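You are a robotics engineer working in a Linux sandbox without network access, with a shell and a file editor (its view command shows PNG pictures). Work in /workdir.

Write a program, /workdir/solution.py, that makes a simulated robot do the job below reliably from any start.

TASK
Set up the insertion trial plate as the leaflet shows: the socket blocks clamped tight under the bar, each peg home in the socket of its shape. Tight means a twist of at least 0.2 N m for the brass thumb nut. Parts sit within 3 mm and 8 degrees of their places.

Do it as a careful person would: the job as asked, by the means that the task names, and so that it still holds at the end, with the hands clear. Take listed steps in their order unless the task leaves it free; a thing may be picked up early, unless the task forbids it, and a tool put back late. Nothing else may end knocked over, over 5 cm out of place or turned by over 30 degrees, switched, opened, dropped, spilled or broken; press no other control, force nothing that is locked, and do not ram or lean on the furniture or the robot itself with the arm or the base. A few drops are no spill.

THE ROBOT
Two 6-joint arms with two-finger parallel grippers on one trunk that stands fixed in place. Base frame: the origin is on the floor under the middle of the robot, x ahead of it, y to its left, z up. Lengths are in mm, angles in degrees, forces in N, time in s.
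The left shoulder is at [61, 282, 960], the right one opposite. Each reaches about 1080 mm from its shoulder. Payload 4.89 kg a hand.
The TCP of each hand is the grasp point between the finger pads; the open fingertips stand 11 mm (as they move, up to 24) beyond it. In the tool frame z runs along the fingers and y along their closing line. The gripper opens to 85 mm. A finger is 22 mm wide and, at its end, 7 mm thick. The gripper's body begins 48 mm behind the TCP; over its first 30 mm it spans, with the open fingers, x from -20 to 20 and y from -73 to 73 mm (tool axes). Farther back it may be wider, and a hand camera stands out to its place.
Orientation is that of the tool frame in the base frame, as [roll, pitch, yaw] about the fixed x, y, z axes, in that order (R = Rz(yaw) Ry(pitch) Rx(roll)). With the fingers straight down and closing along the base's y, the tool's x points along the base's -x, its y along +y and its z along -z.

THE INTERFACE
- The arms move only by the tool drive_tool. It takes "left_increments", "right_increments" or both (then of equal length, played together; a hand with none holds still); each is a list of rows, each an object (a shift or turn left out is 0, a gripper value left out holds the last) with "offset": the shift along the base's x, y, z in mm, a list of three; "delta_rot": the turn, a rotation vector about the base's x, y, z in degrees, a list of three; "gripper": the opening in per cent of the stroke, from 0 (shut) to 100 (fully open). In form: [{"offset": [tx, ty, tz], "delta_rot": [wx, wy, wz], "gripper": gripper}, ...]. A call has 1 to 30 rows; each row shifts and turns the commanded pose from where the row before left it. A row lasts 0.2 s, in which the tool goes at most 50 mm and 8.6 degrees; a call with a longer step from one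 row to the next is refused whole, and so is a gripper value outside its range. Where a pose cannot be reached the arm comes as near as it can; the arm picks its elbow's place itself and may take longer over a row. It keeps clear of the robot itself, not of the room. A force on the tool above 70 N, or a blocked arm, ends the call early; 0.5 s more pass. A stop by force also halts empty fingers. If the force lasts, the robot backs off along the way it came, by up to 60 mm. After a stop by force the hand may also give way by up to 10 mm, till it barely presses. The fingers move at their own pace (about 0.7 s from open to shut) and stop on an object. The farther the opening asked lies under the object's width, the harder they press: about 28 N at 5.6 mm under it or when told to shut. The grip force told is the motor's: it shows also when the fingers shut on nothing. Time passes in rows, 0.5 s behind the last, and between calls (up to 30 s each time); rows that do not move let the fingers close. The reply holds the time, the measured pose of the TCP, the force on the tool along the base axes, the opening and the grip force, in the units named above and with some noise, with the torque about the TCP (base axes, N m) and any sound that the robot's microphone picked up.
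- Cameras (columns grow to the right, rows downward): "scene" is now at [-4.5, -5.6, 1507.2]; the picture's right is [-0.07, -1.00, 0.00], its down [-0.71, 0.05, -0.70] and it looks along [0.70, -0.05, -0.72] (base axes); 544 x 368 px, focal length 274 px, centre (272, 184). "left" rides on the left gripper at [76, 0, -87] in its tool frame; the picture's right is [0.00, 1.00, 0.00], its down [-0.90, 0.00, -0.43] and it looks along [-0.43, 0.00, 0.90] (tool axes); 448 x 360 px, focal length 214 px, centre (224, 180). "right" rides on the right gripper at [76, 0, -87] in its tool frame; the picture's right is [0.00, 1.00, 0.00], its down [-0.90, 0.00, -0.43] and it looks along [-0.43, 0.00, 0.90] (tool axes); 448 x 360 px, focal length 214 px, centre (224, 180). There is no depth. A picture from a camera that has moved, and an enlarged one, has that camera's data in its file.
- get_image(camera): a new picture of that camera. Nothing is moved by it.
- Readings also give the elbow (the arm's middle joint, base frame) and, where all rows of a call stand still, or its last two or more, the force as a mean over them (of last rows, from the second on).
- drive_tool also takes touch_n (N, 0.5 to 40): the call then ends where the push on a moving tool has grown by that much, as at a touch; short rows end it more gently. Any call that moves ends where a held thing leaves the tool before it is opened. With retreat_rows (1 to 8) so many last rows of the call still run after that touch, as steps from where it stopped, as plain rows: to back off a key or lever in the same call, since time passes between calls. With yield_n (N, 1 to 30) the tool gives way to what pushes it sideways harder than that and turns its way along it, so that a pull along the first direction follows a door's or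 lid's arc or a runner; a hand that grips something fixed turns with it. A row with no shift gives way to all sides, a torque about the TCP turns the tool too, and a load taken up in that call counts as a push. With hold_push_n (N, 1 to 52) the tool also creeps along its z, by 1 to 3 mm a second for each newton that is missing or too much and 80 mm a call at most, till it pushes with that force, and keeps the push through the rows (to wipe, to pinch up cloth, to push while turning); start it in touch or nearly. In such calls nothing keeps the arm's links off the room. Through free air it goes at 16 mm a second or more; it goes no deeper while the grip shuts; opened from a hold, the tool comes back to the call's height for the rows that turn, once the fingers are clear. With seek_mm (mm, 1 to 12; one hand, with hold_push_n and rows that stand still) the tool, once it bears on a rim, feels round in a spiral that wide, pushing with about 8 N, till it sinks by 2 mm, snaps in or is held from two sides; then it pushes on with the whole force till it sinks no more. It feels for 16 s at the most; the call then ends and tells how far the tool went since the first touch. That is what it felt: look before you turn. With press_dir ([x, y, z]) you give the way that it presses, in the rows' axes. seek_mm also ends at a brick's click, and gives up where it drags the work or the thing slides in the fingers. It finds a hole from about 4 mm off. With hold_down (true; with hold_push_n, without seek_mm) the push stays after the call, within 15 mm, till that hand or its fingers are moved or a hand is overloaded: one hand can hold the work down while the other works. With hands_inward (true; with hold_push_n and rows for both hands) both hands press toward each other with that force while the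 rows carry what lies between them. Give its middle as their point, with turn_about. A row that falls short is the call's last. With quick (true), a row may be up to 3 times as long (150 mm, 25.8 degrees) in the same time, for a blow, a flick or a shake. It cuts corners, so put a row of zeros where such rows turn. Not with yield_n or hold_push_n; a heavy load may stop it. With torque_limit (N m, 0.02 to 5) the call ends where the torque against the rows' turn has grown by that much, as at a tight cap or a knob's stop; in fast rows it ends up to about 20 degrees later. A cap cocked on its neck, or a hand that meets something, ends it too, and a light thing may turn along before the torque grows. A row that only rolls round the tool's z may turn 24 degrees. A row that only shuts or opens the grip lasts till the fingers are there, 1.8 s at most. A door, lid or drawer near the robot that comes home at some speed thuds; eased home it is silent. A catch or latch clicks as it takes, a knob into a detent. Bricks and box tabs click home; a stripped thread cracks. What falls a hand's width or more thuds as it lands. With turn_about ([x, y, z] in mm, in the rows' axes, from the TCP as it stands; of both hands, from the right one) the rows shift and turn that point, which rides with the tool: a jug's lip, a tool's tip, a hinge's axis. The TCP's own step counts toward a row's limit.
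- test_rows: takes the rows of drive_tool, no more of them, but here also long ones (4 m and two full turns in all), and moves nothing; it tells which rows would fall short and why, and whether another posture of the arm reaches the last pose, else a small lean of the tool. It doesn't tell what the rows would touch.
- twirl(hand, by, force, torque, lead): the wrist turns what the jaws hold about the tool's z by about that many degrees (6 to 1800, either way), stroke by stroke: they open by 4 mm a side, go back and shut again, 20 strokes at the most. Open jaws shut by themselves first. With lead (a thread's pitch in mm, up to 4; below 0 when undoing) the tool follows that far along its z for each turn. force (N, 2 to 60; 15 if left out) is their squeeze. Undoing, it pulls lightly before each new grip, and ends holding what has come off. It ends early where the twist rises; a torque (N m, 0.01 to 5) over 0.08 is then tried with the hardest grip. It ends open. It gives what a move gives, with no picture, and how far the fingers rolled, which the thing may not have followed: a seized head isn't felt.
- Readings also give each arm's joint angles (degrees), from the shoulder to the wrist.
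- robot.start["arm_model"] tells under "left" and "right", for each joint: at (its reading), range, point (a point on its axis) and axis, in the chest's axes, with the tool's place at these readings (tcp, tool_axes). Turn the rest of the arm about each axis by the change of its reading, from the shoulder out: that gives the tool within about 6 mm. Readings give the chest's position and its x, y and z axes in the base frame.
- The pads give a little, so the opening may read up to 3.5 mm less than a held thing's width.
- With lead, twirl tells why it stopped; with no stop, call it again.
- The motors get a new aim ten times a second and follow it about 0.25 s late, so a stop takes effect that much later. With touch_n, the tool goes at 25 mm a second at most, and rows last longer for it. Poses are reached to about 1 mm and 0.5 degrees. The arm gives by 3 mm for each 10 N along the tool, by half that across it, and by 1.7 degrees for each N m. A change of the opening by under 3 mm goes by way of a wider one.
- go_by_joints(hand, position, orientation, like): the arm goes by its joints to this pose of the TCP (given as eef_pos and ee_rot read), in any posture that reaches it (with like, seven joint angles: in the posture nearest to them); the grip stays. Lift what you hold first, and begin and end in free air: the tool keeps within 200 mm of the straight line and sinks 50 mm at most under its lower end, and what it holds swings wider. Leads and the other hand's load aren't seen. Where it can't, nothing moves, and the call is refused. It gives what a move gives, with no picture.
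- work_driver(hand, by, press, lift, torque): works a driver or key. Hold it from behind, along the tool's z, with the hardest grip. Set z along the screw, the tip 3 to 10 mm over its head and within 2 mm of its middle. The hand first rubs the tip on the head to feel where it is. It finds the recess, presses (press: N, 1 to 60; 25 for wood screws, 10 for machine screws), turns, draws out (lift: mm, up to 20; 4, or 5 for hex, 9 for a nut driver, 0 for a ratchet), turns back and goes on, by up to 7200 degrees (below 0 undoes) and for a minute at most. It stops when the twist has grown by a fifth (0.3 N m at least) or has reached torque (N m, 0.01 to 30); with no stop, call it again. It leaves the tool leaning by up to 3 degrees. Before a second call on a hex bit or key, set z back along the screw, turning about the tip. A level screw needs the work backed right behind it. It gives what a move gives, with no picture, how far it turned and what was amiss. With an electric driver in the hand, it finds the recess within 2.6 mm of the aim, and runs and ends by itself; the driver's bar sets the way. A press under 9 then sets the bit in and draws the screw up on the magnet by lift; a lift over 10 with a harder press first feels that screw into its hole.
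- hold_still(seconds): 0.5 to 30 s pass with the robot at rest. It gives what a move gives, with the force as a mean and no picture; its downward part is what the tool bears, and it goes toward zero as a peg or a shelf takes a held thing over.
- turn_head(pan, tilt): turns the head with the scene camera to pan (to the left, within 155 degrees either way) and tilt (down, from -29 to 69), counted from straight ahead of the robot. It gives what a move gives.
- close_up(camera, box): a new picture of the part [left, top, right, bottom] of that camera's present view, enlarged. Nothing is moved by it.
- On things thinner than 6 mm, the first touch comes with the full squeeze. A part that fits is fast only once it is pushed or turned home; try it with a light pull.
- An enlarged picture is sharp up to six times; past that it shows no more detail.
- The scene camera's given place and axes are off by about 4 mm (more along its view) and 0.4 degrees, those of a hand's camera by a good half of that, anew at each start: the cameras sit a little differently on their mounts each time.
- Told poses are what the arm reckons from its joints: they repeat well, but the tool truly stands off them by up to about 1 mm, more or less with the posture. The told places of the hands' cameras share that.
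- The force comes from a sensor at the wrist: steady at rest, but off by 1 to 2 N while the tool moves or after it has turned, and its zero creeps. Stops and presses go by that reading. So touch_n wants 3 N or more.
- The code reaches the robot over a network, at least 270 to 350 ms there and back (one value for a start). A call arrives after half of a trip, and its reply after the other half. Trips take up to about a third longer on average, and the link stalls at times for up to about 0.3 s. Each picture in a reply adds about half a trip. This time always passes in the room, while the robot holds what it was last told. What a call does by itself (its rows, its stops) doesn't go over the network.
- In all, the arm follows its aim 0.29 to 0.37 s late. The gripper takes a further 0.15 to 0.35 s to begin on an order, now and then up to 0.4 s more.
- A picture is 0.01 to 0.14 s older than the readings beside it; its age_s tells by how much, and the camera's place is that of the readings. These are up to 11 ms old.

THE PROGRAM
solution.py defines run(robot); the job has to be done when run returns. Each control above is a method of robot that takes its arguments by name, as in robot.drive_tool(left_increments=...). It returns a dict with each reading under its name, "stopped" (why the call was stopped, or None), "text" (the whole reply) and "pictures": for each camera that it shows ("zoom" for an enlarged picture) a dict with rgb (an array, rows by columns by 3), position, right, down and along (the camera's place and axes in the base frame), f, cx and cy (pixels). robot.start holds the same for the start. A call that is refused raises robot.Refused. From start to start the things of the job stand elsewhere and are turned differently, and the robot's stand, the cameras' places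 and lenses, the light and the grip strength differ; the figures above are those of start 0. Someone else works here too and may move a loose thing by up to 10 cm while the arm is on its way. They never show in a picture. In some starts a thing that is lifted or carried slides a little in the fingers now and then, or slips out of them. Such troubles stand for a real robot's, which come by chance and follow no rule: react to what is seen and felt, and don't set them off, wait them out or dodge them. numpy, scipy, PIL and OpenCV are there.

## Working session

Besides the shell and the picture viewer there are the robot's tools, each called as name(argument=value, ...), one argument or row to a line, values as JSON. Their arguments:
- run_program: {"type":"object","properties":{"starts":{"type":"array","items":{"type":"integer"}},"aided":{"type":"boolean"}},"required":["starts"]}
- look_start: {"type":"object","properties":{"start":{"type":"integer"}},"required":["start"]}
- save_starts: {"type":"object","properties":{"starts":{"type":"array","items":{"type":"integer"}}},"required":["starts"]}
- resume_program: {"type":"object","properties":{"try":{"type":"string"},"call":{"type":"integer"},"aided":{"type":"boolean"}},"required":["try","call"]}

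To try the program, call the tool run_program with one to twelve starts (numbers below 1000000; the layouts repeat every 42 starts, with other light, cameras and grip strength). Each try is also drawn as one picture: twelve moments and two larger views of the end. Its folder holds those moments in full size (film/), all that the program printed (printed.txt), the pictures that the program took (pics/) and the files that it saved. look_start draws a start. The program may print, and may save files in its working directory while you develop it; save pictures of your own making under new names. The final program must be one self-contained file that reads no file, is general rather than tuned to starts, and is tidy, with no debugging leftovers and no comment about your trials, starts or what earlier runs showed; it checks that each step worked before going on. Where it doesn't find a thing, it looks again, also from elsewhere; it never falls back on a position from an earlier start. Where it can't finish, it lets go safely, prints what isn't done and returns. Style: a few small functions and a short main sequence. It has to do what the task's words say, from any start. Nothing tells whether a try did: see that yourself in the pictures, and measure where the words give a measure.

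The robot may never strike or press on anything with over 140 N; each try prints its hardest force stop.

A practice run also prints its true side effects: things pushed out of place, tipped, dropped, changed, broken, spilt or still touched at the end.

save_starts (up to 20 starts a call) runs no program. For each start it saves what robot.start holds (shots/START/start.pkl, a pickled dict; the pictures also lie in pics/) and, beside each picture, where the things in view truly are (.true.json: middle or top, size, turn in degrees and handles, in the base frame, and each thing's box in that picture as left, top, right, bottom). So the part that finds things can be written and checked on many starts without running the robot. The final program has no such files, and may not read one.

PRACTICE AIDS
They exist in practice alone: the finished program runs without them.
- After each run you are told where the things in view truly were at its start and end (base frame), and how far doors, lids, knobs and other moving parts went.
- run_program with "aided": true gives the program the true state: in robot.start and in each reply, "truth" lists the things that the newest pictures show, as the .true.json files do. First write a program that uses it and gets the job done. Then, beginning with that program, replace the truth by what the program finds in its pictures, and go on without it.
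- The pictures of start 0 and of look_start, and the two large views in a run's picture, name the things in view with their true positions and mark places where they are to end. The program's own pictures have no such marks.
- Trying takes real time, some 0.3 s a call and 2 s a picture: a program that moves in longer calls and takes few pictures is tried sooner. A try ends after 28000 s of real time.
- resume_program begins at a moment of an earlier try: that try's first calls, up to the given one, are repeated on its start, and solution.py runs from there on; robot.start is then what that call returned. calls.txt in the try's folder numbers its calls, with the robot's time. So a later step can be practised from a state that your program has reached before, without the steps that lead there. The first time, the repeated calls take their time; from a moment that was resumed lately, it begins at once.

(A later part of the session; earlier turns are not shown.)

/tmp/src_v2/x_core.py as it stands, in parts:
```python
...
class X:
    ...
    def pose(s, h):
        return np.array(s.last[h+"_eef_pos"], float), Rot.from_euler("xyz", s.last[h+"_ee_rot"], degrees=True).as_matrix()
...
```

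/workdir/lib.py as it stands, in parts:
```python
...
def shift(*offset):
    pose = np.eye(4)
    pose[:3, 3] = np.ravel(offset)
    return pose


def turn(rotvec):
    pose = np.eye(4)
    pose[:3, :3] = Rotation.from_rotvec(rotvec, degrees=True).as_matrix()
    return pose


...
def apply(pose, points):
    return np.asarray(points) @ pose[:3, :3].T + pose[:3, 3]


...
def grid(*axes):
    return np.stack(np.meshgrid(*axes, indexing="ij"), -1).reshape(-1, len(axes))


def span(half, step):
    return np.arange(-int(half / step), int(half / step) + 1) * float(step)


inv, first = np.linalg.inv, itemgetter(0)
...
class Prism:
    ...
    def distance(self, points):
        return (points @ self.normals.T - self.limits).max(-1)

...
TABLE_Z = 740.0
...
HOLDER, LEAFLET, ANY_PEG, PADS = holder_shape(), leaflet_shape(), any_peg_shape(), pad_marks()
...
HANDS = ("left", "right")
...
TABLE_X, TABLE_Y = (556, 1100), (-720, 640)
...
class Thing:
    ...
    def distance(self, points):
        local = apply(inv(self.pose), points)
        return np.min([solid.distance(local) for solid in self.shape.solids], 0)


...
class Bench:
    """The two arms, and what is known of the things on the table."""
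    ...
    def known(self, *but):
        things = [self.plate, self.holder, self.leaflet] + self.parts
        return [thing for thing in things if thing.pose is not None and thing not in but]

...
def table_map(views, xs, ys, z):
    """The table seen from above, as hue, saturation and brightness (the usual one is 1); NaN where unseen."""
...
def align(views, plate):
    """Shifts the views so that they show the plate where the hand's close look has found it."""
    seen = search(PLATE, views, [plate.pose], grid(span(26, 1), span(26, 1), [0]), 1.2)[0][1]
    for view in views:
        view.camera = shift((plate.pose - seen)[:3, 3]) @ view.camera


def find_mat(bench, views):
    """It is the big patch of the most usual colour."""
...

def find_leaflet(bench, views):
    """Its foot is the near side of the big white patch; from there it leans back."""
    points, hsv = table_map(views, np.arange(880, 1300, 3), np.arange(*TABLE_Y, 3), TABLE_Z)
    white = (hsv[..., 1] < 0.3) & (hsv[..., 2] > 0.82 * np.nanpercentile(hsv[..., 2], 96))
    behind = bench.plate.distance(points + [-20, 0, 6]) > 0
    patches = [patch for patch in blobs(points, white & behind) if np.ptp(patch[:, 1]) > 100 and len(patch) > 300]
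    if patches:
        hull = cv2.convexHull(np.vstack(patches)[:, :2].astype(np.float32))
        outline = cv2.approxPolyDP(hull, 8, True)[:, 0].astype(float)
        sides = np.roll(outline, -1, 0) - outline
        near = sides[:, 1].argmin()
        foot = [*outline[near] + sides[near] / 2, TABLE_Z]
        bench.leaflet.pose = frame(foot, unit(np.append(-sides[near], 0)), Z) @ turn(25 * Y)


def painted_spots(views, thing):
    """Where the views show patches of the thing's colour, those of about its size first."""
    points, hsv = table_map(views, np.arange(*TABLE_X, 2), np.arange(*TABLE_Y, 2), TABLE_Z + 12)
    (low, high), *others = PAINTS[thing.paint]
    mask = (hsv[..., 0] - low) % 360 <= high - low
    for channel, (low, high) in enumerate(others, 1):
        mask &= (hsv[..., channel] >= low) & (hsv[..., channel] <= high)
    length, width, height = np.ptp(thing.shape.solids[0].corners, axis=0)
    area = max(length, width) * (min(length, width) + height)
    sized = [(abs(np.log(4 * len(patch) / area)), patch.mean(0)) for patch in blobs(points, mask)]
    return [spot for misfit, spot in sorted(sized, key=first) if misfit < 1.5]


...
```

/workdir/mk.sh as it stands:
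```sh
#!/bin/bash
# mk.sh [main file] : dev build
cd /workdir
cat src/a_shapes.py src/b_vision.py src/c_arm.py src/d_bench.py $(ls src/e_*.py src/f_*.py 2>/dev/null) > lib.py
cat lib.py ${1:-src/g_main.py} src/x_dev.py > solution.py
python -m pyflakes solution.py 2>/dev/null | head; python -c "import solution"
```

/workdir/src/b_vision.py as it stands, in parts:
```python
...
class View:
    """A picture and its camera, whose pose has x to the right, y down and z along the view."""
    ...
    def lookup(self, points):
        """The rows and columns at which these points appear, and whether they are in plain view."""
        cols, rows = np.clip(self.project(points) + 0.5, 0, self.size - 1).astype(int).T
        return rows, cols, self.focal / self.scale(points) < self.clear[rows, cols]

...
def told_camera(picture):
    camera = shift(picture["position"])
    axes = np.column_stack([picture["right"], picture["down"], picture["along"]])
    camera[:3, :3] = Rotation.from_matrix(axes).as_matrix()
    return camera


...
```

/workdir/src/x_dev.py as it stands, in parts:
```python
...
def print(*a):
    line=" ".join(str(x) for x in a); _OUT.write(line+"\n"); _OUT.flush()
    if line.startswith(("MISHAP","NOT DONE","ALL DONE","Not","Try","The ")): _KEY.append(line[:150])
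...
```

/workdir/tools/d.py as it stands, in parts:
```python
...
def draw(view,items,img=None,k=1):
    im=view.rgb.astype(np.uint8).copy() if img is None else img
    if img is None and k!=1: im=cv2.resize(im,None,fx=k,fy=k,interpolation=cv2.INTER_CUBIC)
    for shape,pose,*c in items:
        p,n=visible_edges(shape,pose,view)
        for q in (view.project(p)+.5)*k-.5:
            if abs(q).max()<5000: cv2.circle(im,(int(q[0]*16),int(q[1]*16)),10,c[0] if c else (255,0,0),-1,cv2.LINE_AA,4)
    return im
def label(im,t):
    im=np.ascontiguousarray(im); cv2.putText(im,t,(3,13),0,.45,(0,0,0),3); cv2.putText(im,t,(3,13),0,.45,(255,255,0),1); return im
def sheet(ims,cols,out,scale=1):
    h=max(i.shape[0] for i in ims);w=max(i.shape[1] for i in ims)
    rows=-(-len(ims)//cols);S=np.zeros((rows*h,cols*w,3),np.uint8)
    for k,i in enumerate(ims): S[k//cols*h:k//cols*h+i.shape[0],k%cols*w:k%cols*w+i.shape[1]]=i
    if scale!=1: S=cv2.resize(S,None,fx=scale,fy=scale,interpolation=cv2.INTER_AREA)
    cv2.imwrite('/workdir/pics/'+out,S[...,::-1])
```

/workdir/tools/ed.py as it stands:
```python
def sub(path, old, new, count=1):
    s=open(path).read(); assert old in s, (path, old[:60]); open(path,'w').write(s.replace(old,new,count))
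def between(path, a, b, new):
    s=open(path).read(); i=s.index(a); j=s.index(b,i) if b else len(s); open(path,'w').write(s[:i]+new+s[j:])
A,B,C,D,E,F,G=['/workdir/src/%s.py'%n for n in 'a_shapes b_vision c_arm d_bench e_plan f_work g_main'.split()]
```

```bash
cd /workdir; for s in 136 139; do echo == $s; grep -v "^  #" runs/021_start$s/dev.txt | grep -v "^      " | awk '/The survey/{print; exit} {print}' | cut -c1-150 | grep -v "find [a-z]* 0.[01]" | tail -42; done
```

```text
== 136
   [4] find green 0.60 [915.26 325.63 739.91] [  -0.01   -0.05 -167.27] 
 VIEWS 3 [724.14 456.56 752.  ] r 78 n 3
   [5] find yellow 0.60 [716.67 452.28 739.93] [  0.     0.06 -46.51] 
 VIEWS 4 [651.47 397.33 752.  ] r 78 n 3
   [6] find purple 0.61 [647.29 386.45 739.91] [-0.01 -0.02  2.89] 
 VIEWS 5 [715.69 141.73 752.  ] r 170 n 3
   [7] find bar 0.58 [716.98 141.77 739.95] [ 0.02 -0.06 89.34] 
 VIEWS 6 [ 969.65 -214.04  752.  ] r 54 n 3
   [8] find nut 0.56 [ 971.73 -214.44  740.  ] [0.   0.01 0.  ] 
 VIEWS 7 [626.64 127.12 752.  ] r 54 n 3
   [9] find nut 0.43 [627.3  126.67 739.98] [0.   0.02 0.  ] 
 VIEWS 8 [ 634. -270.  770.] r 56 n 3
   [10] find arch 0.66 [ 631.81 -271.22  739.99] [  0.04  -0.01 156.08] 
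   [11] find oval 0.32 [ 631.22 -268.25  740.01] [ 0.05  0.   77.4 ] 
   [12] find keystone 0.41 [ 632.06 -270.62  740.  ] [ 0.06  0.01 77.02] 
   [13] find diamond 0.36 [ 631.36 -272.05  739.99] [ 0.03  0.03 27.17] 
 VIEWS  [1036.    123.    843.44] r 56 n 1
   [15] find keystone 0.21 [1047.08  140.29  838.61] [  -0.      0.   -157.12] 
   [16] find diamond 0.21 [1052.38  141.26  853.15] [  0.    -0.01 168.07] 
 VIEWS 9 [ 754.   -258.    773.94] r 56 n 3
   [17] find oval 0.68 [ 755.08 -257.84  743.91] [  0.07   0.05 126.78] 
   [18] find keystone 0.22 [ 756.1  -261.35  743.94] [  0.04   0.02 106.03] 
   [19] find diamond 0.21 [ 754.59 -260.58  743.93] [ 0.01 -0.01 91.09] 
 VIEWS 10 [1039.    237.    827.09] r 56 n 3
 VIEWS  [1027.     75.    833.81] r 56 n 1
 VIEWS 11 [1033.    198.    822.06] r 56 n 3
 VIEWS 12 [ 880. -114.  770.] r 56 n 3
   [26] find keystone 0.68 [ 881.68 -113.94  740.02] [ 0.07  0.08 89.03] 
   [27] find diamond 0.39 [ 881.79 -113.64  740.  ] [ 0.03  0.06 53.65] 
 VIEWS  [700. 450. 740.] r 190 n 1
 VIEWS  [920. 450. 740.] r 190 n 1
 VIEWS  [700. 150. 740.] r 190 n 1
 VIEWS  [920. 150. 740.] r 190 n 1
 VIEWS  [ 700. -150.  740.] r 190 n 1
 VIEWS  [ 920. -150.  740.] r 190 n 1
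 VIEWS  [ 700. -450.  740.] r 190 n 1
 VIEWS  [ 920. -450.  740.] r 190 n 1
 VIEWS 13 [1096. -603.  770.] r 56 n 3
 VIEWS 14 [1015.    174.    788.42] r 56 n 3
 VIEWS 15 [ 592. -309.  770.] r 56 n 3
 VIEWS 16 [1087. -294.  770.] r 56 n 3
The survey misses ['diamond peg']
== 139
   [5] find yellow 0.63 [721.89 299.35 739.9 ] [  -0.09    0.02 -102.18] 
 VIEWS 4 [651.02 121.19 752.  ] r 78 n 3
   [6] find purple 0.61 [659.31 119.01 739.89] [ 0.04 -0.01 67.92] 
 VIEWS 5 [751.02 -64.84 752.  ] r 170 n 3
   [7] find bar 0.51 [754.88 -63.26 739.98] [-0.05 -0.06 96.39] 
 VIEWS 6 [ 696.12 -257.95  752.  ] r 54 n 3
   [8] find nut 0.62 [ 697.29 -255.47  739.96] [-0.01  0.02 -0.  ] 
 VIEWS 7 [ 640.5 -152.6  752. ] r 54 n 3
   [9] find nut 0.60 [ 643.17 -150.35  739.96] [ 0.01  0.01 -0.  ] 
 VIEWS 8 [ 631. -351.  770.] r 56 n 3
   [10] find arch 0.64 [ 631.49 -348.29  739.96] [   0.07   -0.05 -121.76] 
   [11] find oval 0.30 [ 629.88 -351.21  739.98] [-0.03 -0.05 24.75] 
   [12] find keystone 0.42 [ 632.11 -348.26  739.99] [-0.07 -0.03 47.11] 
   [13] find diamond 0.36 [ 631.73 -348.19  740.  ] [ 0.01 -0.03 13.66] 
 VIEWS 9 [ 721. -336.  770.] r 56 n 3
   [14] find oval 0.28 [ 719.05 -330.07  739.99] [-0.03 -0.01 88.19] 
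   [15] find keystone 0.66 [ 719.92 -332.34  739.9 ] [ -0.01  -0.09 -30.37] 
   [16] find diamond 0.48 [ 719.87 -332.45  739.96] [ -0.11  -0.   112.9 ] 
 VIEWS 10 [883.   -93.   807.79] r 56 n 3
 VIEWS 11 [922.   141.   891.42] r 56 n 3
   [19] find oval 0.21 [909.68 154.42 844.26] [0.01 0.   5.96] 
   [20] find diamond 0.23 [924.12 140.35 863.57] [-0.  -0.  51.4] 
 VIEWS 12 [922.   102.   891.42] r 56 n 2
 VIEWS 13 [904.    30.   852.82] r 56 n 3
   [24] find diamond 0.22 [921.12  20.07 857.11] [-0.   -0.   36.51] 
 VIEWS 14 [916.   231.   878.56] r 56 n 3
 VIEWS  [700. 450. 740.] r 190 n 1
 VIEWS  [920. 450. 740.] r 190 n 1
 VIEWS  [700. 150. 740.] r 190 n 1
 VIEWS  [920. 150. 740.] r 190 n 1
 VIEWS  [ 700. -150.  740.] r 190 n 1
 VIEWS  [ 920. -150.  740.] r 190 n 1
 VIEWS  [ 700. -450.  740.] r 190 n 1
 VIEWS  [ 920. -450.  740.] r 190 n 1
 VIEWS 15 [ 820.   -441.    773.94] r 56 n 3
   [27] find oval 0.64 [ 815.59 -443.49  743.85] [ -0.02   0.04 110.62] 
   [28] find diamond 0.23 [ 817.44 -446.13  743.94] [ -0.06  -0.06 136.06] 
 VIEWS 16 [1102. -300.  770.] r 56 n 3
 VIEWS 17 [703.   429.   783.92] r 56 n 3
 VIEWS 18 [1093. -606.  770.] r 56 n 3
 VIEWS 19 [1090.  606.  770.] r 56 n 3
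The survey misses ['diamond peg']
```

```bash
cd /workdir; ls runs/021_start136 | grep -v "^d[0-9]"; cat runs/021_start136/printed.txt | head; cat tools/t_prop.py | head -50
```

```text
calls.txt
dev.txt
film
film.png
log.pkl
pics
printed.txt
solution.py
views.pkl
The survey misses ['diamond peg']
The result keystone peg BAD 0
The result arch peg BAD 0
The result left nut ok 0
The result yellow block ok 0
The result bar ok 0
The result purple block ok 0
The result oval peg ok 0 cpu 800 s
from d import *
L=dict(logs('runs/020_start52'))['52']
V=[]
for n in (144,145,146):
    e=[e for e in L if e[1]==n][-1]; p=e[3]['zoom']; V.append(View(p,told_camera(p)))
h=Thing('h',HOLDER); h.pose=shift(771.44,-186.61,740)@turn(76.59*Z)
seen=search(HOLDER,V,[h.pose],grid(span(8,.5),span(8,.5),span(6,1)),0.3)[0][1]
for v in V: v.camera=shift((h.pose-seen)[:3,3])@v.camera; v.explain(HOLDER,h.pose)
r=Relief([h]); S=PEGS['oval']; at=np.array([785,-245,750.])
print({k:len(s.propped) for k,s in [*PEGS.items(),('b',BLOCKS['red']),('bar',BAR),('nut',NUT)]})
t=time.time(); s,p=find(S,V,r,spots_around(at,21),[np.eye(4)]+S.fallen); print(s,S.middle(p),time.time()-t)
t=time.time(); s2,p2=find_propped(S,V,r,spots_around(at,21,4),p); print(s2,S.middle(p2),p2[2,:3],time.time()-t)
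sheet([draw(v,[(S,p,(0,255,0)),(S,p2)]) for v in V]+[np.repeat((v.maps[0].max(0)*255).astype(np.uint8)[...,None],3,2) for v in V],3,'a.png')
```

```bash
cd /workdir; show(){ sed -n "$2,$3p" runs/021_start$1/dev.txt | grep -v "^  #" | grep -v "^      " | cut -c1-170; }; echo == 135; show 135 670 720; echo == 138; show 138 440 475; echo; show 138 765 800; echo == 139; show 139 150 200 | head -40
```

```text
== 135
 VIEWS  [1012.92  375.69  756.87] r 78 n 1
   [192] settle yellow 0.60 [1012.34  386.81  739.87] [   0.42   -0.16 -175.77] d [ 0.15  0.18 -0.01] [-0.02 -0.05  0.05]
 VIEWS  [774.68 410.83 769.99] r 56 n 1
   [193] settle diamond 0.63 [774.59 410.8  739.98] [   0.1    -0.02 -160.87] d [-0.11 -0.03 -0.01] [ 0.   -0.03 -0.14]
 VIEWS  [811.78 478.14 769.93] r 55 n 1
   [194] settle keystone 0.53 [814.08 479.44 739.93] [ -0.1    0.05 149.97] d [ 0.11  0.06 -0.01] [-0.01  0.01  0.05]
 VIEWS 27 [802.2    3.04 740.  ] r 190 n 3
 VIEWS 28 [828.16  62.11 752.  ] r 170 n 3
   [195] find bar 0.28 [834.52  32.47 747.51] [ 69.32 -69.24 -69.17] 
   [196] find_propped bar 0.35 [836.7   16.65 737.67] [ 73.71 -75.18 -64.95] 
FOUND bar [817.1   16.65 736.69] tilt 97.0
   [197] find purple 0.65 [784.   222.83 740.03] [  -0.12    0.05 -166.34] 
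   [198] settle purple 0.66 [784.05 222.74 739.8 ] [  -0.11    0.05 -166.33] d [ 0.4   0.58 -0.02] [ 0.   -0.    0.07]
   [199] settle purple 0.62 [783.79 222.83 739.79] [  -0.12    0.05 -166.21] d [-0.26  0.09 -0.01] [0.   0.01 0.13]
purple block left lean [ 0.17  0.14 -0.  ] to [734.5   -5.47 740.  ] True
   [200] fit purple 0.56 [734.27  -4.83 831.1 ] [  -0.7     0.71 -150.15] d [-0.33  0.55 -0.04] [0.58 0.37 0.01]
   [201] fit purple 0.61 [734.81  -5.77 830.12] [  -0.36   -0.12 -150.2 ] d [ 0.21 -0.39 -1.02] [ 0.05 -0.03 -0.03]
   [202] fit purple 0.57 [734.8   -4.73 749.48] [   0.64   -0.07 -150.06] d [ 0.07 -0.14 -0.04] [-0.32 -0.12  0.1 ]
   [203] fit purple 0.62 [735.24  -5.58 748.54] [   0.8    -0.78 -150.05] d [ 0.51 -0.99 -0.98] [-0.8  -0.37  0.1 ]
   [204] find purple 0.63 [734.98  -5.67 739.98] [   0.02   -0.08 -150.05] 
   [205] settle purple 0.63 [734.98  -5.67 739.98] [   0.02   -0.08 -150.05] d [ 0.48 -0.2  -0.02] [-0.06 -0.03 -0.05]
FOUND bar [817.1   16.65 736.69] tilt 97.0
   [206] find oval 0.64 [785.15  89.85 740.01] [-0.03  0.   30.15] 
   [207] settle oval 0.64 [785.14  89.87 740.  ] [-0.02  0.   30.46] d [0.47 1.67 0.  ] [0.03 0.02 0.23]
   [208] settle oval 0.64 [785.07  89.69 740.  ] [-0.    0.01 30.4 ] d [-0.07 -0.18  0.  ] [ 0.01  0.01 -0.06]
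oval peg right lean [ 0.2  -0.34  0.  ] to [725.  60. 740.] True
== 138
 VIEWS  [938.62 197.06 756.91] r 78 n 1
   [108] settle green 0.58 [939.69 207.93 739.88] [  0.05   0.03 171.94] d [-0.48 -0.01 -0.02] [ 0.01 -0.04  0.16]
 VIEWS 26 [ 790.22 -527.66  740.  ] r 190 n 3
 VIEWS 27 [ 817.   -558.    750.35] r 54 n 3
   [109] find oval 0.25 [ 839.13 -540.28  745.99] [-43.28 -99.52  99.51] 
   [110] find_propped oval 0.39 [ 796.04 -580.01  740.95] [-75.85  48.85 -24.53] 
FOUND oval peg [ 818.46 -560.08  741.31] tilt 89.0
   [111] find arch 0.75 [ 697.95 -372.15  740.05] [0.13 0.13 4.66] 
   [112] settle arch 0.74 [ 697.82 -371.98  740.07] [0.11 0.15 5.58] d [ 1.85 -1.63  0.  ] [ 0.   -0.01 -0.47]
   [113] settle arch 0.74 [ 698.09 -372.33  740.06] [0.11 0.11 4.67] d [ 0.27 -0.35 -0.  ] [-0.   -0.04 -0.91]
arch peg right lean [-0.04  0.5   0.  ] to [680.  90. 740.] True
   [114] fit arch 0.62 [678.96  90.86 831.58] [ 0.07 -0.19  0.24] d [0.01 0.24 0.  ] [ 0.02 -0.01 -0.01]
   [115] fit arch 0.63 [678.96  90.98 831.23] [-0.06 -0.2   0.24] d [ 0.02  0.35 -0.35] [-0.11 -0.03 -0.  ]
   [116] fit arch 0.65 [680.46  90.5  747.87] [ 0.11 -0.22  0.24] d [0.04 0.06 0.  ] [ 0.05 -0.03 -0.  ]
   [117] fit arch 0.65 [680.46  90.59 747.64] [ 0.05 -0.23  0.25] d [ 0.04  0.16 -0.23] [-0.01 -0.04  0.  ]
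   [118] find arch 0.68 [680.94  90.66 740.  ] [-0.01 -0.01 -0.05] 
   [119] settle arch 0.68 [680.94  90.66 740.  ] [-0.01 -0.01 -0.05] d [ 0.94  0.66 -0.  ] [-0.01 -0.01 -0.05]

 VIEWS  [860.55 177.84 759.96] r 170 n 1
   [220] settle bar 0.53 [860.63 177.89 739.99] [ -0.06  -0.12 119.99] d [ 0.08  0.04 -0.01] [ 0.01 -0.05 -0.01]
 VIEWS  [938.13 197.2  756.86] r 78 n 1
   [221] settle green 0.58 [939.46 208.36 739.83] [ -0.07   0.01 172.05] d [-0.18  0.27 -0.03] [ 0.01 -0.03 -0.04]
 VIEWS  [797.85 407.94 769.99] r 56 n 1
   [222] settle keystone 0.46 [798.56 408.53 739.98] [ 0.    0.02 73.46] d [ 0.1   2.57 -0.01] [-0.01 -0.01 -2.19]
 VIEWS 30 [ 750.87 -213.02  740.  ] r 190 n 3
 VIEWS 31 [ 774.14 -376.46  752.  ] r 54 n 3
   [223] find nut 0.26 [ 772.81 -381.92  756.52] [   5.51 -124.69 -124.69] 
   [224] find_propped nut 0.47 [ 774.72 -381.12  751.06] [-24.03 120.93 124.05] 
FOUND left nut [ 773.39 -373.33  751.14] tilt 90.0
   [225] find nut 0.39 [ 711.2  -164.72  740.  ] [ 0.    0.02 -0.  ] 
   [226] settle nut 0.38 [ 711.21 -164.72  740.  ] [ 0.    0.02 -0.  ] d [ 1.3   0.22 -0.  ] [-0.    0.01 -0.  ]
   [227] settle nut 0.34 [ 710.53 -164.63  740.  ] [0.01 0.02 0.  ] d [-0.68  0.09 -0.  ] [0. 0. 0.]
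right nut left lean [-0.22  0.01  0.  ] to [725. -30. 740.] True
   [228] fit nut 0.45 [723.81 -28.85 830.84] [0.5  0.3  0.05] d [-0.7  0.4 -0. ] [0.27 0.43 0.  ]
   [229] fit nut 0.48 [724.82 -29.38 829.12] [1.12 1.48 0.05] d [ 0.31 -0.13 -1.73] [0.89 1.6  0.01]
   [230] fit nut 0.43 [726.75 -30.64 749.4 ] [0.42 0.47 0.03] d [-0.08  0.1  -0.  ] [ 0.41  0.63 -0.  ]
== 139
DROP green block [([907.0, 145.0, 771.0], 41.0, 90)]
 VIEWS  [ 815.59 -443.47  773.85] r 54 n 1
   [36] settle oval 0.61 [ 815.25 -443.65  743.86] [ -0.03   0.07 111.55] d [-0.33 -0.16  0.  ] [-0.02  0.    0.93]
 VIEWS  [ 851.64 -377.74  748.89] r 150 n 1
   [37] settle holder 0.58 [ 851.96 -377.77  739.86] [-0.06  0.01 61.36] d [ 0.32 -0.03 -0.03] [-0.    0.    0.08]
 VIEWS  [ 629.8  -346.63  769.96] r 53 n 1
   [38] settle arch 0.65 [ 631.36 -348.26  739.97] [   0.01   -0.08 -121.87] d [-0.13  0.02  0.01] [-0.05  0.03 -0.11]
 VIEWS  [ 722.03 -331.06  769.9 ] r 55 n 1
   [39] settle keystone 0.65 [ 719.89 -332.32  739.9 ] [ -0.06  -0.07 -30.38] d [-0.02  0.02  0.01] [-0.05  0.04 -0.  ]
 VIEWS  [ 697.29 -255.47  747.46] r 54 n 1
   [40] settle nut 0.51 [ 697.15 -255.51  739.97] [-0.01  0.02  0.  ] d [-0.14 -0.04  0.  ] [-0.    0.01  0.  ]
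 VIEWS  [ 643.17 -150.35  747.46] r 54 n 1
   [41] settle nut 0.48 [ 642.97 -150.28  739.96] [ 0.01  0.02 -0.  ] d [-0.19  0.07  0.  ] [ 0.    0.01 -0.  ]
 VIEWS  [754.87 -63.26 759.98] r 170 n 1
   [42] settle bar 0.44 [754.9  -63.21 739.96] [-0.09 -0.09 96.35] d [ 0.02  0.05 -0.02] [-0.01 -0.04 -0.04]
 VIEWS  [649.13 123.13 756.89] r 78 n 1
   [43] settle purple 0.63 [658.95 118.85 739.87] [ 0.05 -0.01 68.37] d [-0.36 -0.16 -0.03] [0.   0.01 0.45]
 VIEWS  [836.89 156.35 756.83] r 78 n 1
   [44] settle green 0.00 [841.05 165.86 739.83] [  0.02  -0.02 150.56] d [-1.22 -0.07  0.  ] [ 0.   0.  -0.1]
 VIEWS  [732.65 297.04 756.89] r 78 n 1
   [45] settle yellow 0.63 [721.59 299.41 739.89] [  -0.09    0.02 -102.18] d [-0.3   0.06 -0.01] [-0.   -0.   -0.01]
 VIEWS  [719.5  399.48 756.91] r 78 n 1
   [46] settle red 0.59 [719.34 388.31 739.9 ] [0.   0.04 0.58] d [-0.22 -0.17 -0.01] [-0.    0.03  0.23]
 VIEWS 20 [842.27 165.94 740.  ] r 190 n 3
 VIEWS 21 [1045.  312.  770.] r 56 n 3
   [47] find diamond 0.05 [1031.12  292.8   740.  ] [  0.01  -0.03 149.5 ] 
```

```bash
cd /workdir; cat > tools/vw.py <<'E'
from d import *
def load(start):
    return pickle.load(open('/workdir/runs/%s/views.pkl'%(start if isinstance(start,str) else '021_start%d'%start),'rb'))
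def views(e):
    V=[]
    for rgb,cam,f,c,clear in e['views']:
        v=View(dict(rgb=rgb,f=f,cx=c[0]+.5,cy=c[1]+.5),cam); v.clear=clear.astype(np.float32); V.append(v)
    return V
class _R:
    start={'pictures':{h:None for h in HANDS},**{h+k:v for h in HANDS for k,v in dict(_eef_pos=[500,0,1000],_ee_rot=[180,0,180],_opening=85,_force=[0,0,0]).items()}}
def bench_of(e):
    b=Bench(_R()); b.mat=e['mat']
    for t in [b.plate,b.holder,b.leaflet]+b.parts: t.pose,t.last=e['things'][t.name]
    return b
def thing(b,name): return [t for t in [b.holder]+b.parts if t.name==name][0]
def truth(e,key): 
    T=[(t['centre'],t['yaw'],t['tilt']) for t in e['truth'] if key in t['name']]
    return T[:2] if key=='nut' else T[:1]
E
cat > /tmp/a.py <<'E'
import sys; sys.path.insert(0,'/workdir/tools')
from vw import *
ims=[]
for s,k,key in ((135,28,'bar'),(138,27,'oval'),(138,31,'nut'),(139,20,'green')):
    e=load(s)[k]; print(s,truth(e,key)); b=bench_of(e)
    ims+=[label(draw(v,[(t.shape,t.pose,(0,255,0)) for t in b.known(b.leaflet)]),'%d'%s) for v in views(e)]
sheet(ims,3,'a.png')
E
OMP_NUM_THREADS=1 python /tmp/a.py; grep DROP runs/021_start135/dev.txt runs/021_start138/dev.txt | cut -c1-160
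```

```text
135 [([816.0, 4.0, 748.0], 90.0, 90)]
138 [([819.0, -560.0, 746.0], 133.0, 90)]
138 [([774.0, -374.0, 756.0], 8.0, 90), ([712.0, -166.0, 748.0], 14.0, 0)]
139 [([907.0, 145.0, 771.0], 41.0, 90)]
runs/021_start135/dev.txt:DROP keystone peg [([781.0, 104.0, 748.0], -162.0, 90)]
runs/021_start135/dev.txt:DROP green block [([721.0, 406.0, 757.0], 123.0, 0)]
runs/021_start135/dev.txt:DROP green block [([759.0, 282.0, 757.0], 122.0, 0)]
runs/021_start135/dev.txt:DROP left nut [([775.0, -157.0, 747.0], 56.0, 0), ([923.0, -87.0, 759.0], 165.0, 171)]
runs/021_start135/dev.txt:DROP diamond peg [([919.0, 77.0, 760.0], 132.0, 90)]
runs/021_start135/dev.txt:DROP oval peg [([791.0, -405.0, 764.0], -156.0, 90)]
runs/021_start135/dev.txt:DROP bar [([816.0, 4.0, 748.0], 90.0, 90)]
runs/021_start135/dev.txt:DROP arch peg []
runs/021_start138/dev.txt:DROP red block [([652.0, -68.0, 757.0], -128.0, 0)]
runs/021_start138/dev.txt:DROP diamond peg [([808.0, -272.0, 770.0], -141.0, 0)]
runs/021_start138/dev.txt:DROP bar [([729.0, -114.0, 760.0], -85.0, 0)]
runs/021_start138/dev.txt:DROP green block [([939.0, 197.0, 757.0], 172.0, 0)]
runs/021_start138/dev.txt:DROP oval peg [([819.0, -560.0, 746.0], 133.0, 90)]
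runs/021_start138/dev.txt:DROP keystone peg [([814.0, 24.0, 760.0], 139.0, 90)]
runs/021_start138/dev.txt:DROP left nut [([774.0, -374.0, 756.0], 8.0, 90), ([712.0, -166.0, 748.0], 14.0, 0)]
runs/021_start138/dev.txt:DROP arch peg [([724.0, 40.0, 770.0], 0.0, 0)]
```

View /workdir/pics/a.png

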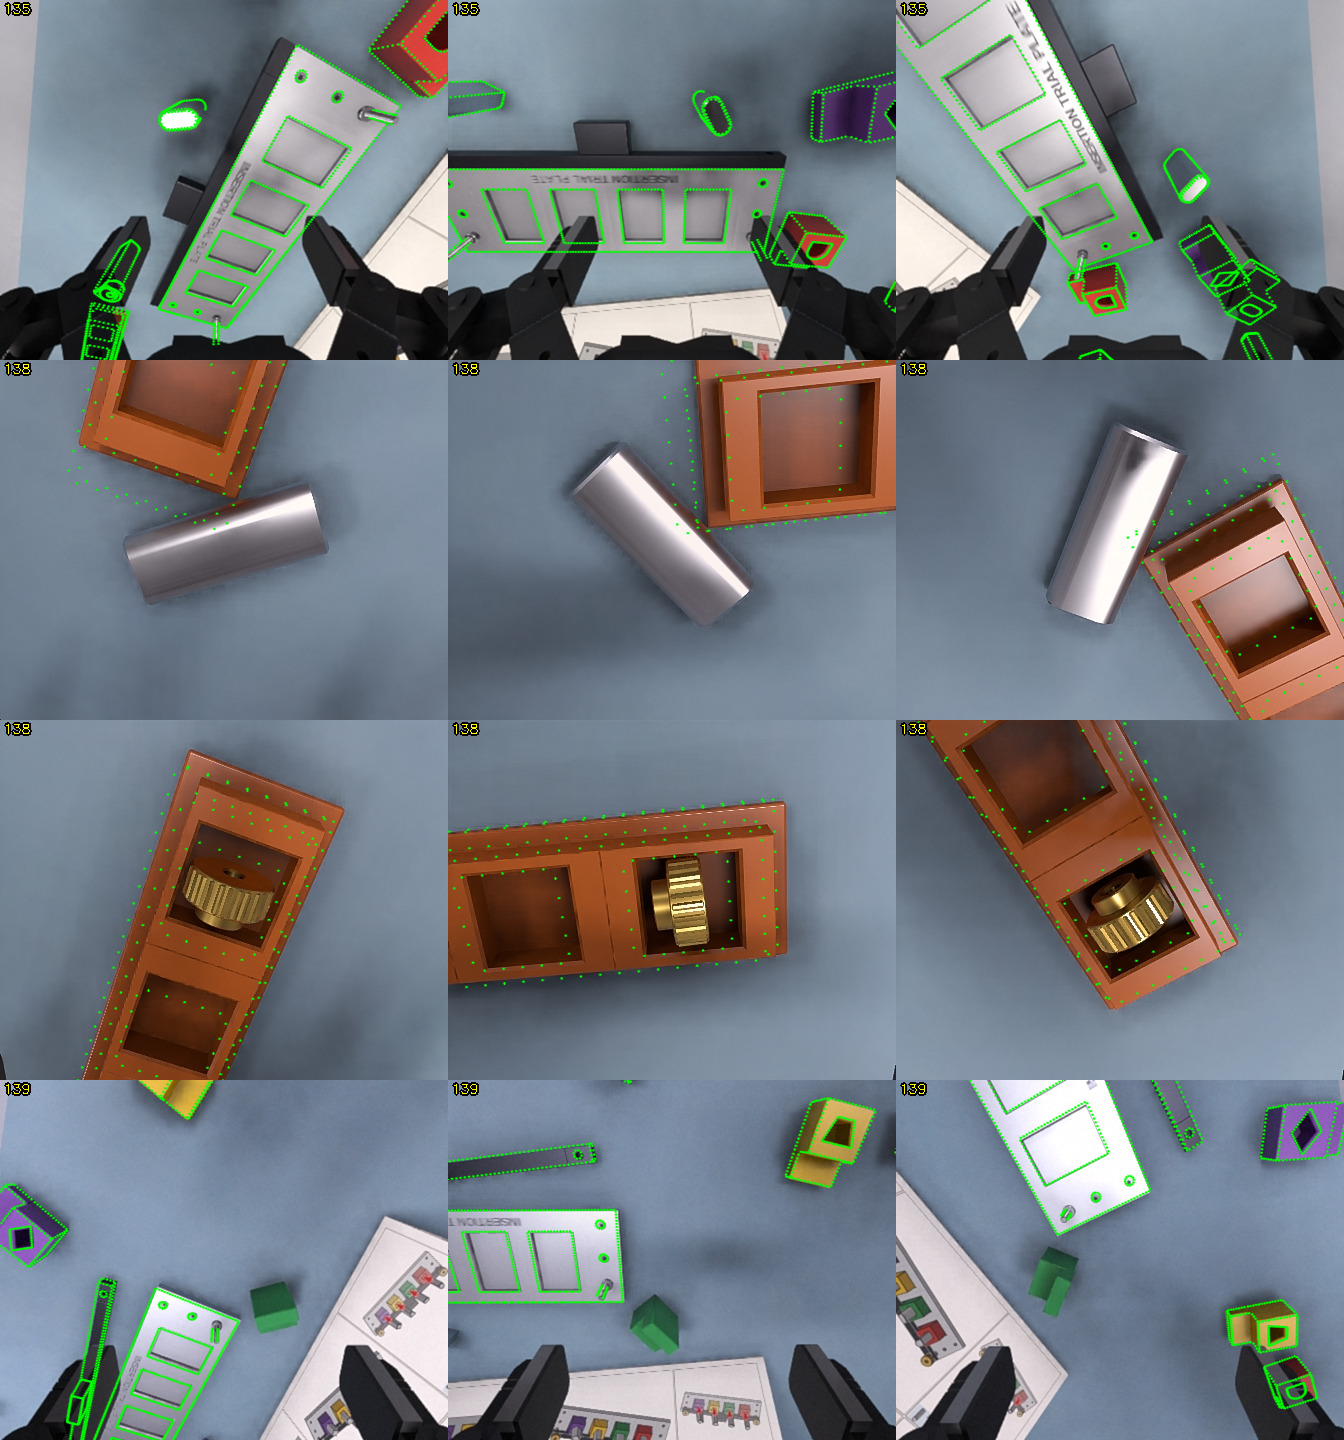

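```bash
cd /workdir; grep holder runs/021_start138/dev.txt | cut -c1-140; cat > /tmp/a.py <<'E'
import sys; sys.path.insert(0,'/workdir/tools')
from vw import *
ims=[]
L=load(138)
for k in (0,27,31): print(truth(L[k],'holder'))
for s in (131,135,136,137,138,139,140,141):
    e=load(s)[1]; b=bench_of(e); T=[t for x in load(s) for t in x['truth'] if 'leaf' in t['name']][:1]
    print(s,b.leaflet.pose[:3,3],np.degrees(np.arctan2(-b.leaflet.pose[0,1],b.leaflet.pose[1,1])).round(1),[(t['centre'],t['yaw']) for t in T])
e=load(139)[20]; b=bench_of(e); V=views(e)
print(painted_spots(V,thing(b,'green block')),b.leaflet.distance(np.array([907,145,752.])))
ims=[draw(v,[(LEAFLET,b.leaflet.pose)]) for v in V]
e=L[0]; b=bench_of(L[1]); ims+=[draw(v,[(HOLDER,b.holder.pose)]) for v in views(e)]
sheet(ims,3,'a.png')
E
OMP_NUM_THREADS=1 python /tmp/a.py
```

```text
   [2] find holder 0.58 [ 782.79 -454.82  739.96] [-0.03  0.   96.24] 
   [32] settle holder 0.54 [ 781.64 -454.36  739.93] [-0.03  0.01 96.05] d [-1.15  0.46 -0.04] [-0.01  0.   -0.19]
   [48] settle holder 0.53 [ 781.96 -454.39  739.9 ] [-0.03  0.02 96.01] d [ 0.32 -0.03 -0.03] [ 0.    0.01 -0.04]
   [66] settle holder 0.54 [ 782.2  -454.27  739.88] [-0.02  0.02 96.01] d [ 0.24  0.12 -0.02] [ 0.    0.01 -0.  ]
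   [82] settle holder 0.54 [ 781.3  -453.88  739.84] [-0.03  0.01 96.76] d [-0.9   0.39 -0.04] [ 0.   -0.01  0.75]
   [98] settle holder 0.45 [ 779.8  -452.76  739.83] [-0.06  0.04 95.99] d [-1.5   1.12 -0.01] [-0.03 -0.   -0.77]
   [187] settle holder 0.48 [ 779.41 -450.65  739.82] [-0.07  0.04 95.71] d [-0.39  2.11 -0.01] [-0.01 -0.01 -0.28]
   [212] settle holder 0.49 [ 779.35 -448.85  739.81] [-0.08  0.06 95.42] d [-0.06  1.8  -0.01] [-0.02  0.   -0.29]
   [301] settle holder 0.56 [ 778.92 -445.61  739.77] [-0.09  0.06 95.14] d [-0.43  3.24 -0.04] [-0.01 -0.01 -0.28]
[([784.0, -455.0, 749.0], -83.0, 0)]
[([781.0, -444.0, 749.0], -84.0, 0)]
[([781.0, -446.0, 749.0], -85.0, 0)]
131 [1022.5 -198.   740. ] -2.0 [([1112.0, -201.0, 873.0], -93.0)]
135 [1043.5  -15.   740. ] 7.0 [([1129.0, -2.0, 873.0], -82.0)]
136 [1010.5   61.5  740. ] -5.3 [([1099.0, 52.0, 873.0], -96.0)]
137 [964.  166.5 740. ] -2.5 [([1052.0, 165.0, 873.0], -92.0)]
138 [1045.  -130.5  740. ] 3.2 [([1131.0, -127.0, 873.0], -88.0)]
139 [880.   16.5 740. ] -0.0 [([1081.0, 74.0, 873.0], -84.0)]
140 [1060.   172.5  740. ] -0.0 [([1145.0, 173.0, 873.0], -90.0)]
141 [997.  -52.5 740. ] -5.0 [([1092.0, -60.0, 873.0], -95.0)]
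[] -25.39889110910127
```

View /workdir/pics/a.png

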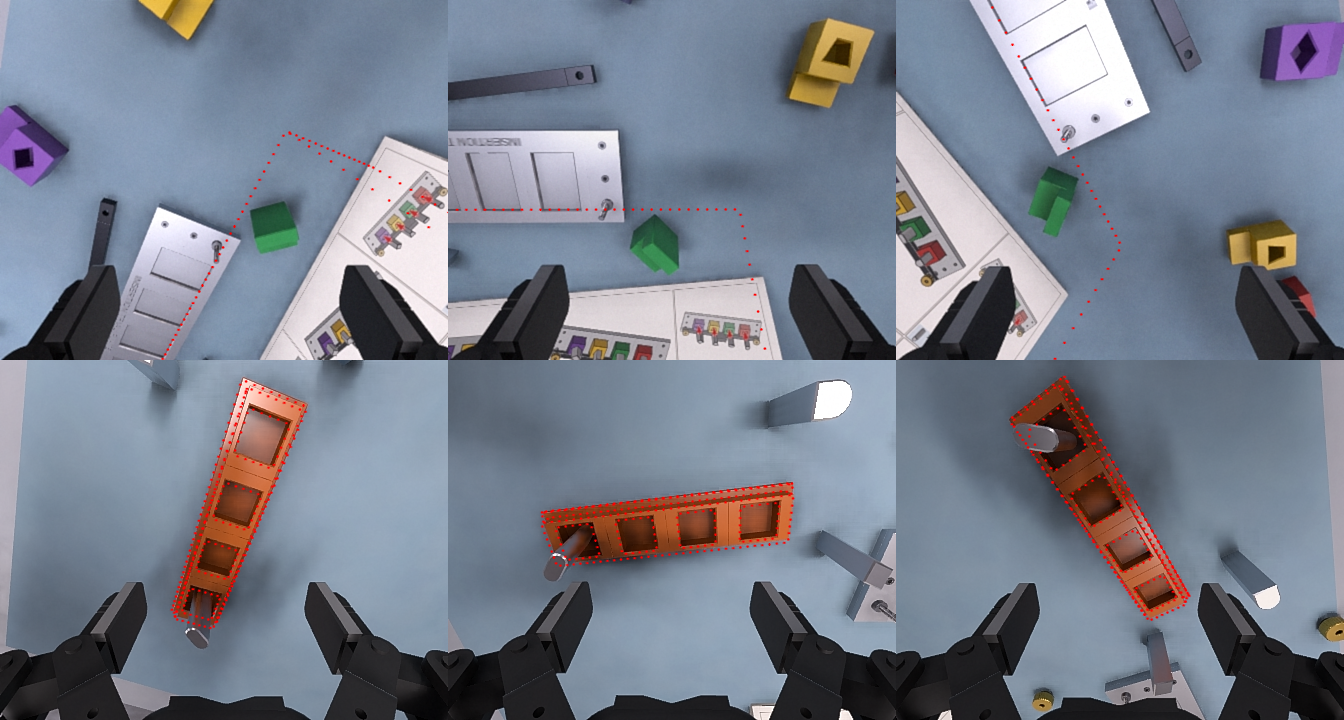

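```bash
cd /workdir; cat tools/t_mat.py; cat > /tmp/a.py <<'E'
import sys; sys.path.insert(0,'/workdir/tools')
from vw import *
import os
out={}
for d in sorted(glob.glob('/workdir/runs/02[01]_start*')):
    L=pickle.load(open(d+'/log.pkl','rb'))
    P=[e[3]['zoom'] for e in L if e[2].get('camera')=='scene' and 'zoom' in e[3]][:3]
    line=[l for l in open(d+'/dev.txt') if 'settle plate' in l or 'fit plate' in l][0]
    import re
    n=[float(x) for x in re.findall(r'-?\d+\.\d*',line.split('plate')[1])]
    out[os.path.basename(d)]=(P,shift(n[1:4])@turn(n[4:7]))
    print(d[-12:],n[1:4],end='; ')
pickle.dump(out,open('/tmp/heads.pkl','wb'))
E
OMP_NUM_THREADS=1 python /tmp/a.py
```

```text
from d import *
def head(L):
    if isinstance(L[0],dict): return [View(e['pic'],told_camera(e['pic'])) for e in L if e['tag']=='survey']
    P=[e for e in L if e[2]['camera']=='scene'][1:4]
    return [View(p,told_camera(p)) for e in P for p in e[3].values()]
class R: pass
r=R(); r.start=pickle.load(open('/workdir/shots/0/start.pkl','rb'))
for s,L in [*logs('runs/019_*'),*logs('runs/020_*'),*logs('runs/009_*')]:
    V=head(L); b=Bench(r); b.views_of=lambda *a,**k:[V[1]]
    import lib; lib.GOOD_MATCH=0; find_plate(b,V); find_mat(b,V); m=b.mat-b.plate.pose[:2,3]
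    print(s,m.min(0).round(),m.max(0).round(),end=' | ')
/020_start44 [836.49, 100.28, 751.89]; /020_start46 [886.75, -150.26, 752.11]; /020_start47 [836.84, -100.77, 751.83]; /020_start48 [836.82, 49.87, 751.87]; /020_start51 [886.48, 0.4, 751.86]; /020_start52 [836.19, 99.19, 751.9]; 021_start131 [836.63, -99.7, 751.89]; 021_start135 [886.74, -0.14, 751.93]; 021_start136 [836.88, 99.96, 751.83]; 021_start137 [836.67, 49.04, 751.91]; 021_start138 [835.15, -99.31, 751.82]; 021_start139 [836.4, -50.28, 751.89]; 021_start140 [836.35, 99.05, 751.9]; 021_start141 [836.38, 49.3, 751.89]; 
```

```bash
cd /workdir; cat > /tmp/a.py <<'E'
import sys; sys.path.insert(0,'/workdir/tools')
from vw import *
import vw
H=pickle.load(open('/tmp/heads.pkl','rb')); ims=[]
for k,(P,pose) in H.items():
    V=[View(p,told_camera(p)) for p in P]; b=Bench(vw._R()); b.plate.pose=pose; align(V,b.plate); find_mat(b,V); find_leaflet(b,V)
    xs,ys=np.arange(480,1400,4),np.arange(-800,800,4); pts=grid(xs,ys,[740]); rgb=np.zeros((len(pts),3),np.uint8)
    for v in V:
        r,c,seen=v.lookup(pts); rgb[seen]=v.smooth[r[seen],c[seen]]
    im=np.ascontiguousarray(rgb.reshape(len(xs),len(ys),3))
    px=lambda p:np.round((p[:,:2]-[480,-800])/4)[:,::-1].astype(np.int32)
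    cv2.polylines(im,[px(b.mat)],True,(0,255,0),1)
    cv2.polylines(im,[px(apply(b.leaflet.pose,[[0,-210,0],[0,210,0]]))],False,(255,0,0),1)
    ims.append(label(im[::-1,::-1],k))
sheet(ims,3,'a.png')
E
OMP_NUM_THREADS=1 python /tmp/a.py
```

```text
(no output)
```

View /workdir/pics/a.png

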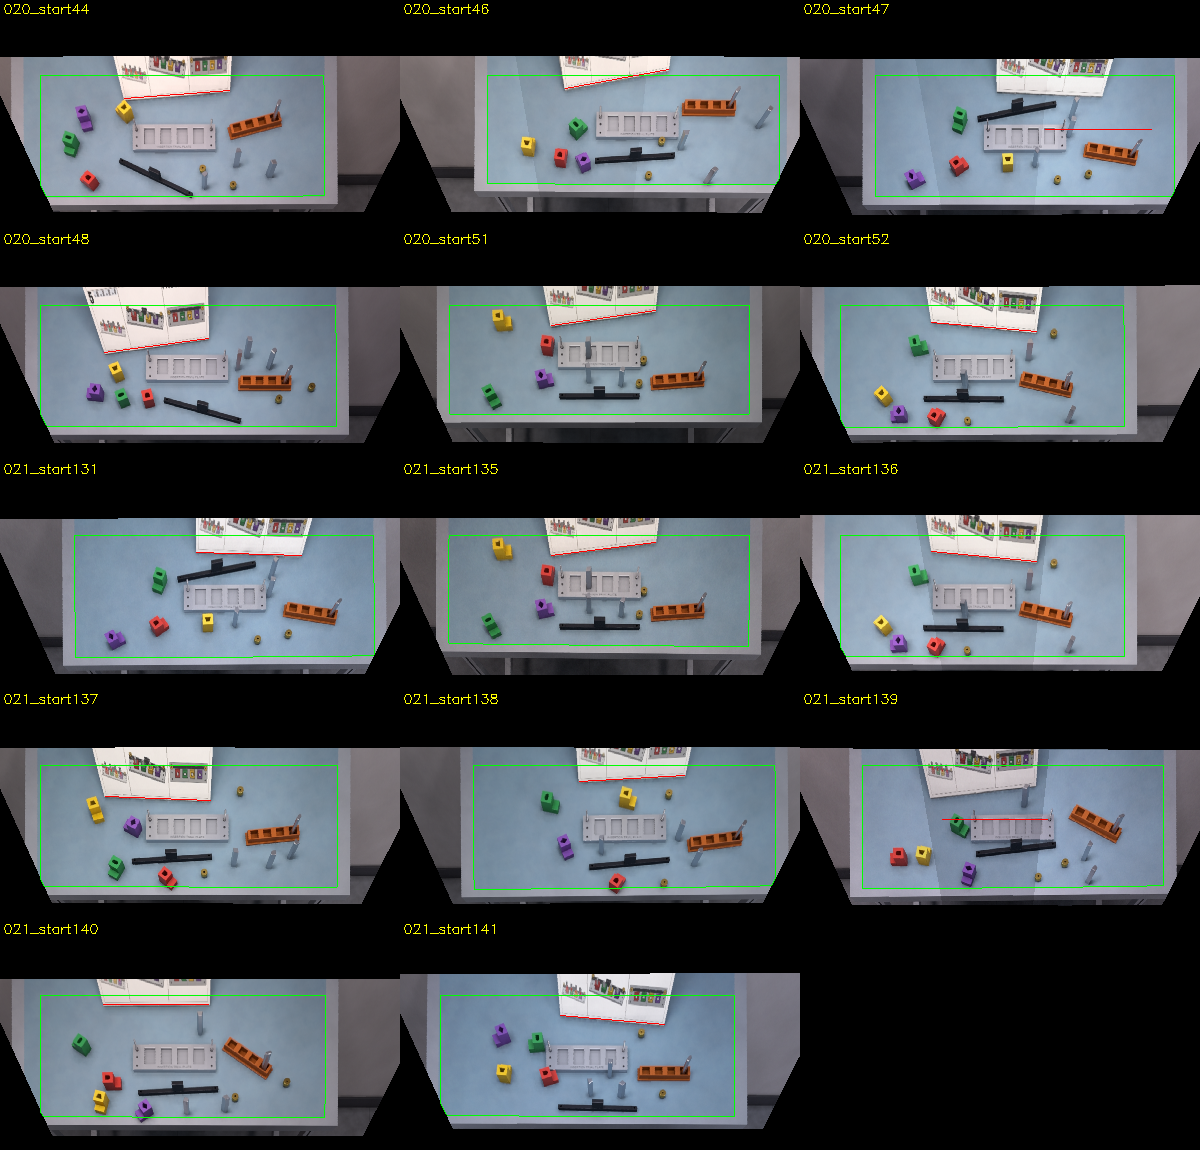

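```bash
cd /workdir; cp -r src /tmp/src_v3; cat > /tmp/e.py <<'E'
import sys; sys.path.insert(0,'/workdir/tools')
from ed import *
between(D,'def find_leaflet','def painted_spots','''def find_leaflet(bench, views):
    """Its foot is a line with white behind it but not before it; from there it leans back."""
    points, hsv = table_map(views, np.arange(780, 1260, 3), np.arange(*TABLE_Y, 3), TABLE_Z)
    white = np.nan_to_num(np.clip(hsv[..., 2] - 3 * hsv[..., 1], 0, 1)) * (bench.plate.distance(points + [-12, 0, 6]) > 12)
    foot, found = np.zeros((161, 161), np.float32), []
    foot[75:80, 10:151], foot[81:86, 10:151] = -1, 1
    for yaw in span(20, 0.5):
        contrast = cv2.filter2D(white, -1, cv2.warpAffine(foot, cv2.getRotationMatrix2D((80, 80), yaw, 1), foot.shape))
        found.append((contrast.max(), shift(points.reshape(-1, 3)[contrast.argmax()]) @ turn(yaw * Z)))
    bench.leaflet.pose = max(found, key=first)[1] @ turn(25 * Y)


''')
E
python /tmp/e.py; ./mk.sh; cat > /tmp/a.py <<'E'
import sys; sys.path.insert(0,'/workdir/tools')
from vw import *
import vw, json
H=pickle.load(open('/tmp/heads.pkl','rb')); ims=[]
for k,(P,pose) in H.items():
    V=[View(p,told_camera(p)) for p in P]; b=Bench(vw._R()); b.plate.pose=pose; align(V,b.plate); find_mat(b,V); find_leaflet(b,V)
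    xs,ys=np.arange(480,1400,4),np.arange(-800,800,4); pts=grid(xs,ys,[740]); rgb=np.zeros((len(pts),3),np.uint8)
    for v in V:
        r,c,seen=v.lookup(pts); rgb[seen]=v.smooth[r[seen],c[seen]]
    im=np.ascontiguousarray(rgb.reshape(len(xs),len(ys),3))
    px=lambda p:np.round((p[:,:2]-[480,-800])/4)[:,::-1].astype(np.int32)
    cv2.polylines(im,[px(apply(b.leaflet.pose,[[0,-210,0],[0,210,0]]))],False,(255,0,0),1)
    ims.append(label(im[::-1,::-1][50:160],k))
sheet(ims,3,'a.png')
for d in sorted(glob.glob('/workdir/shots/*'),key=lambda d:int(d.split('/')[-1])):
    st=pickle.load(open(d+'/start.pkl','rb')); p=st['pictures']['scene']; T=json.load(open(glob.glob(d+'/pics/*scene*.true.json')[0]))
    T=T if isinstance(T,list) else T.get('things')
    pl=[t for t in T if 'plate' in t['name']][0]; lf=[t for t in T if 'leaf' in t['name']]
    b=Bench(vw._R()); b.plate.pose=shift(*pl['centre'][:2],752); V=[View(p,told_camera(p))]; align(V,b.plate); find_leaflet(b,V)
    if lf: print(d.split('/')[-1],apply(inv(shift(lf[0]['centre'])@turn((lf[0]['yaw']+90)*Z)),b.leaflet.pose[:3,3])[:2].round(),round(np.degrees(np.arctan2(-b.leaflet.pose[0,1],b.leaflet.pose[1,1]))-lf[0]['yaw']-90,1),end=' | ')
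E
OMP_NUM_THREADS=1 python /tmp/a.py
```

```text
Traceback (most recent call last):
  File "/tmp/a.py", line 18, in <module>
    pl=[t for t in T if 'plate' in t['name']][0]; lf=[t for t in T if 'leaf' in t['name']]
       ~~~~~~~~~~~~~~~~~~~~~~~~~~~~~~~~~~~~~~^^^
IndexError: list index out of range
```

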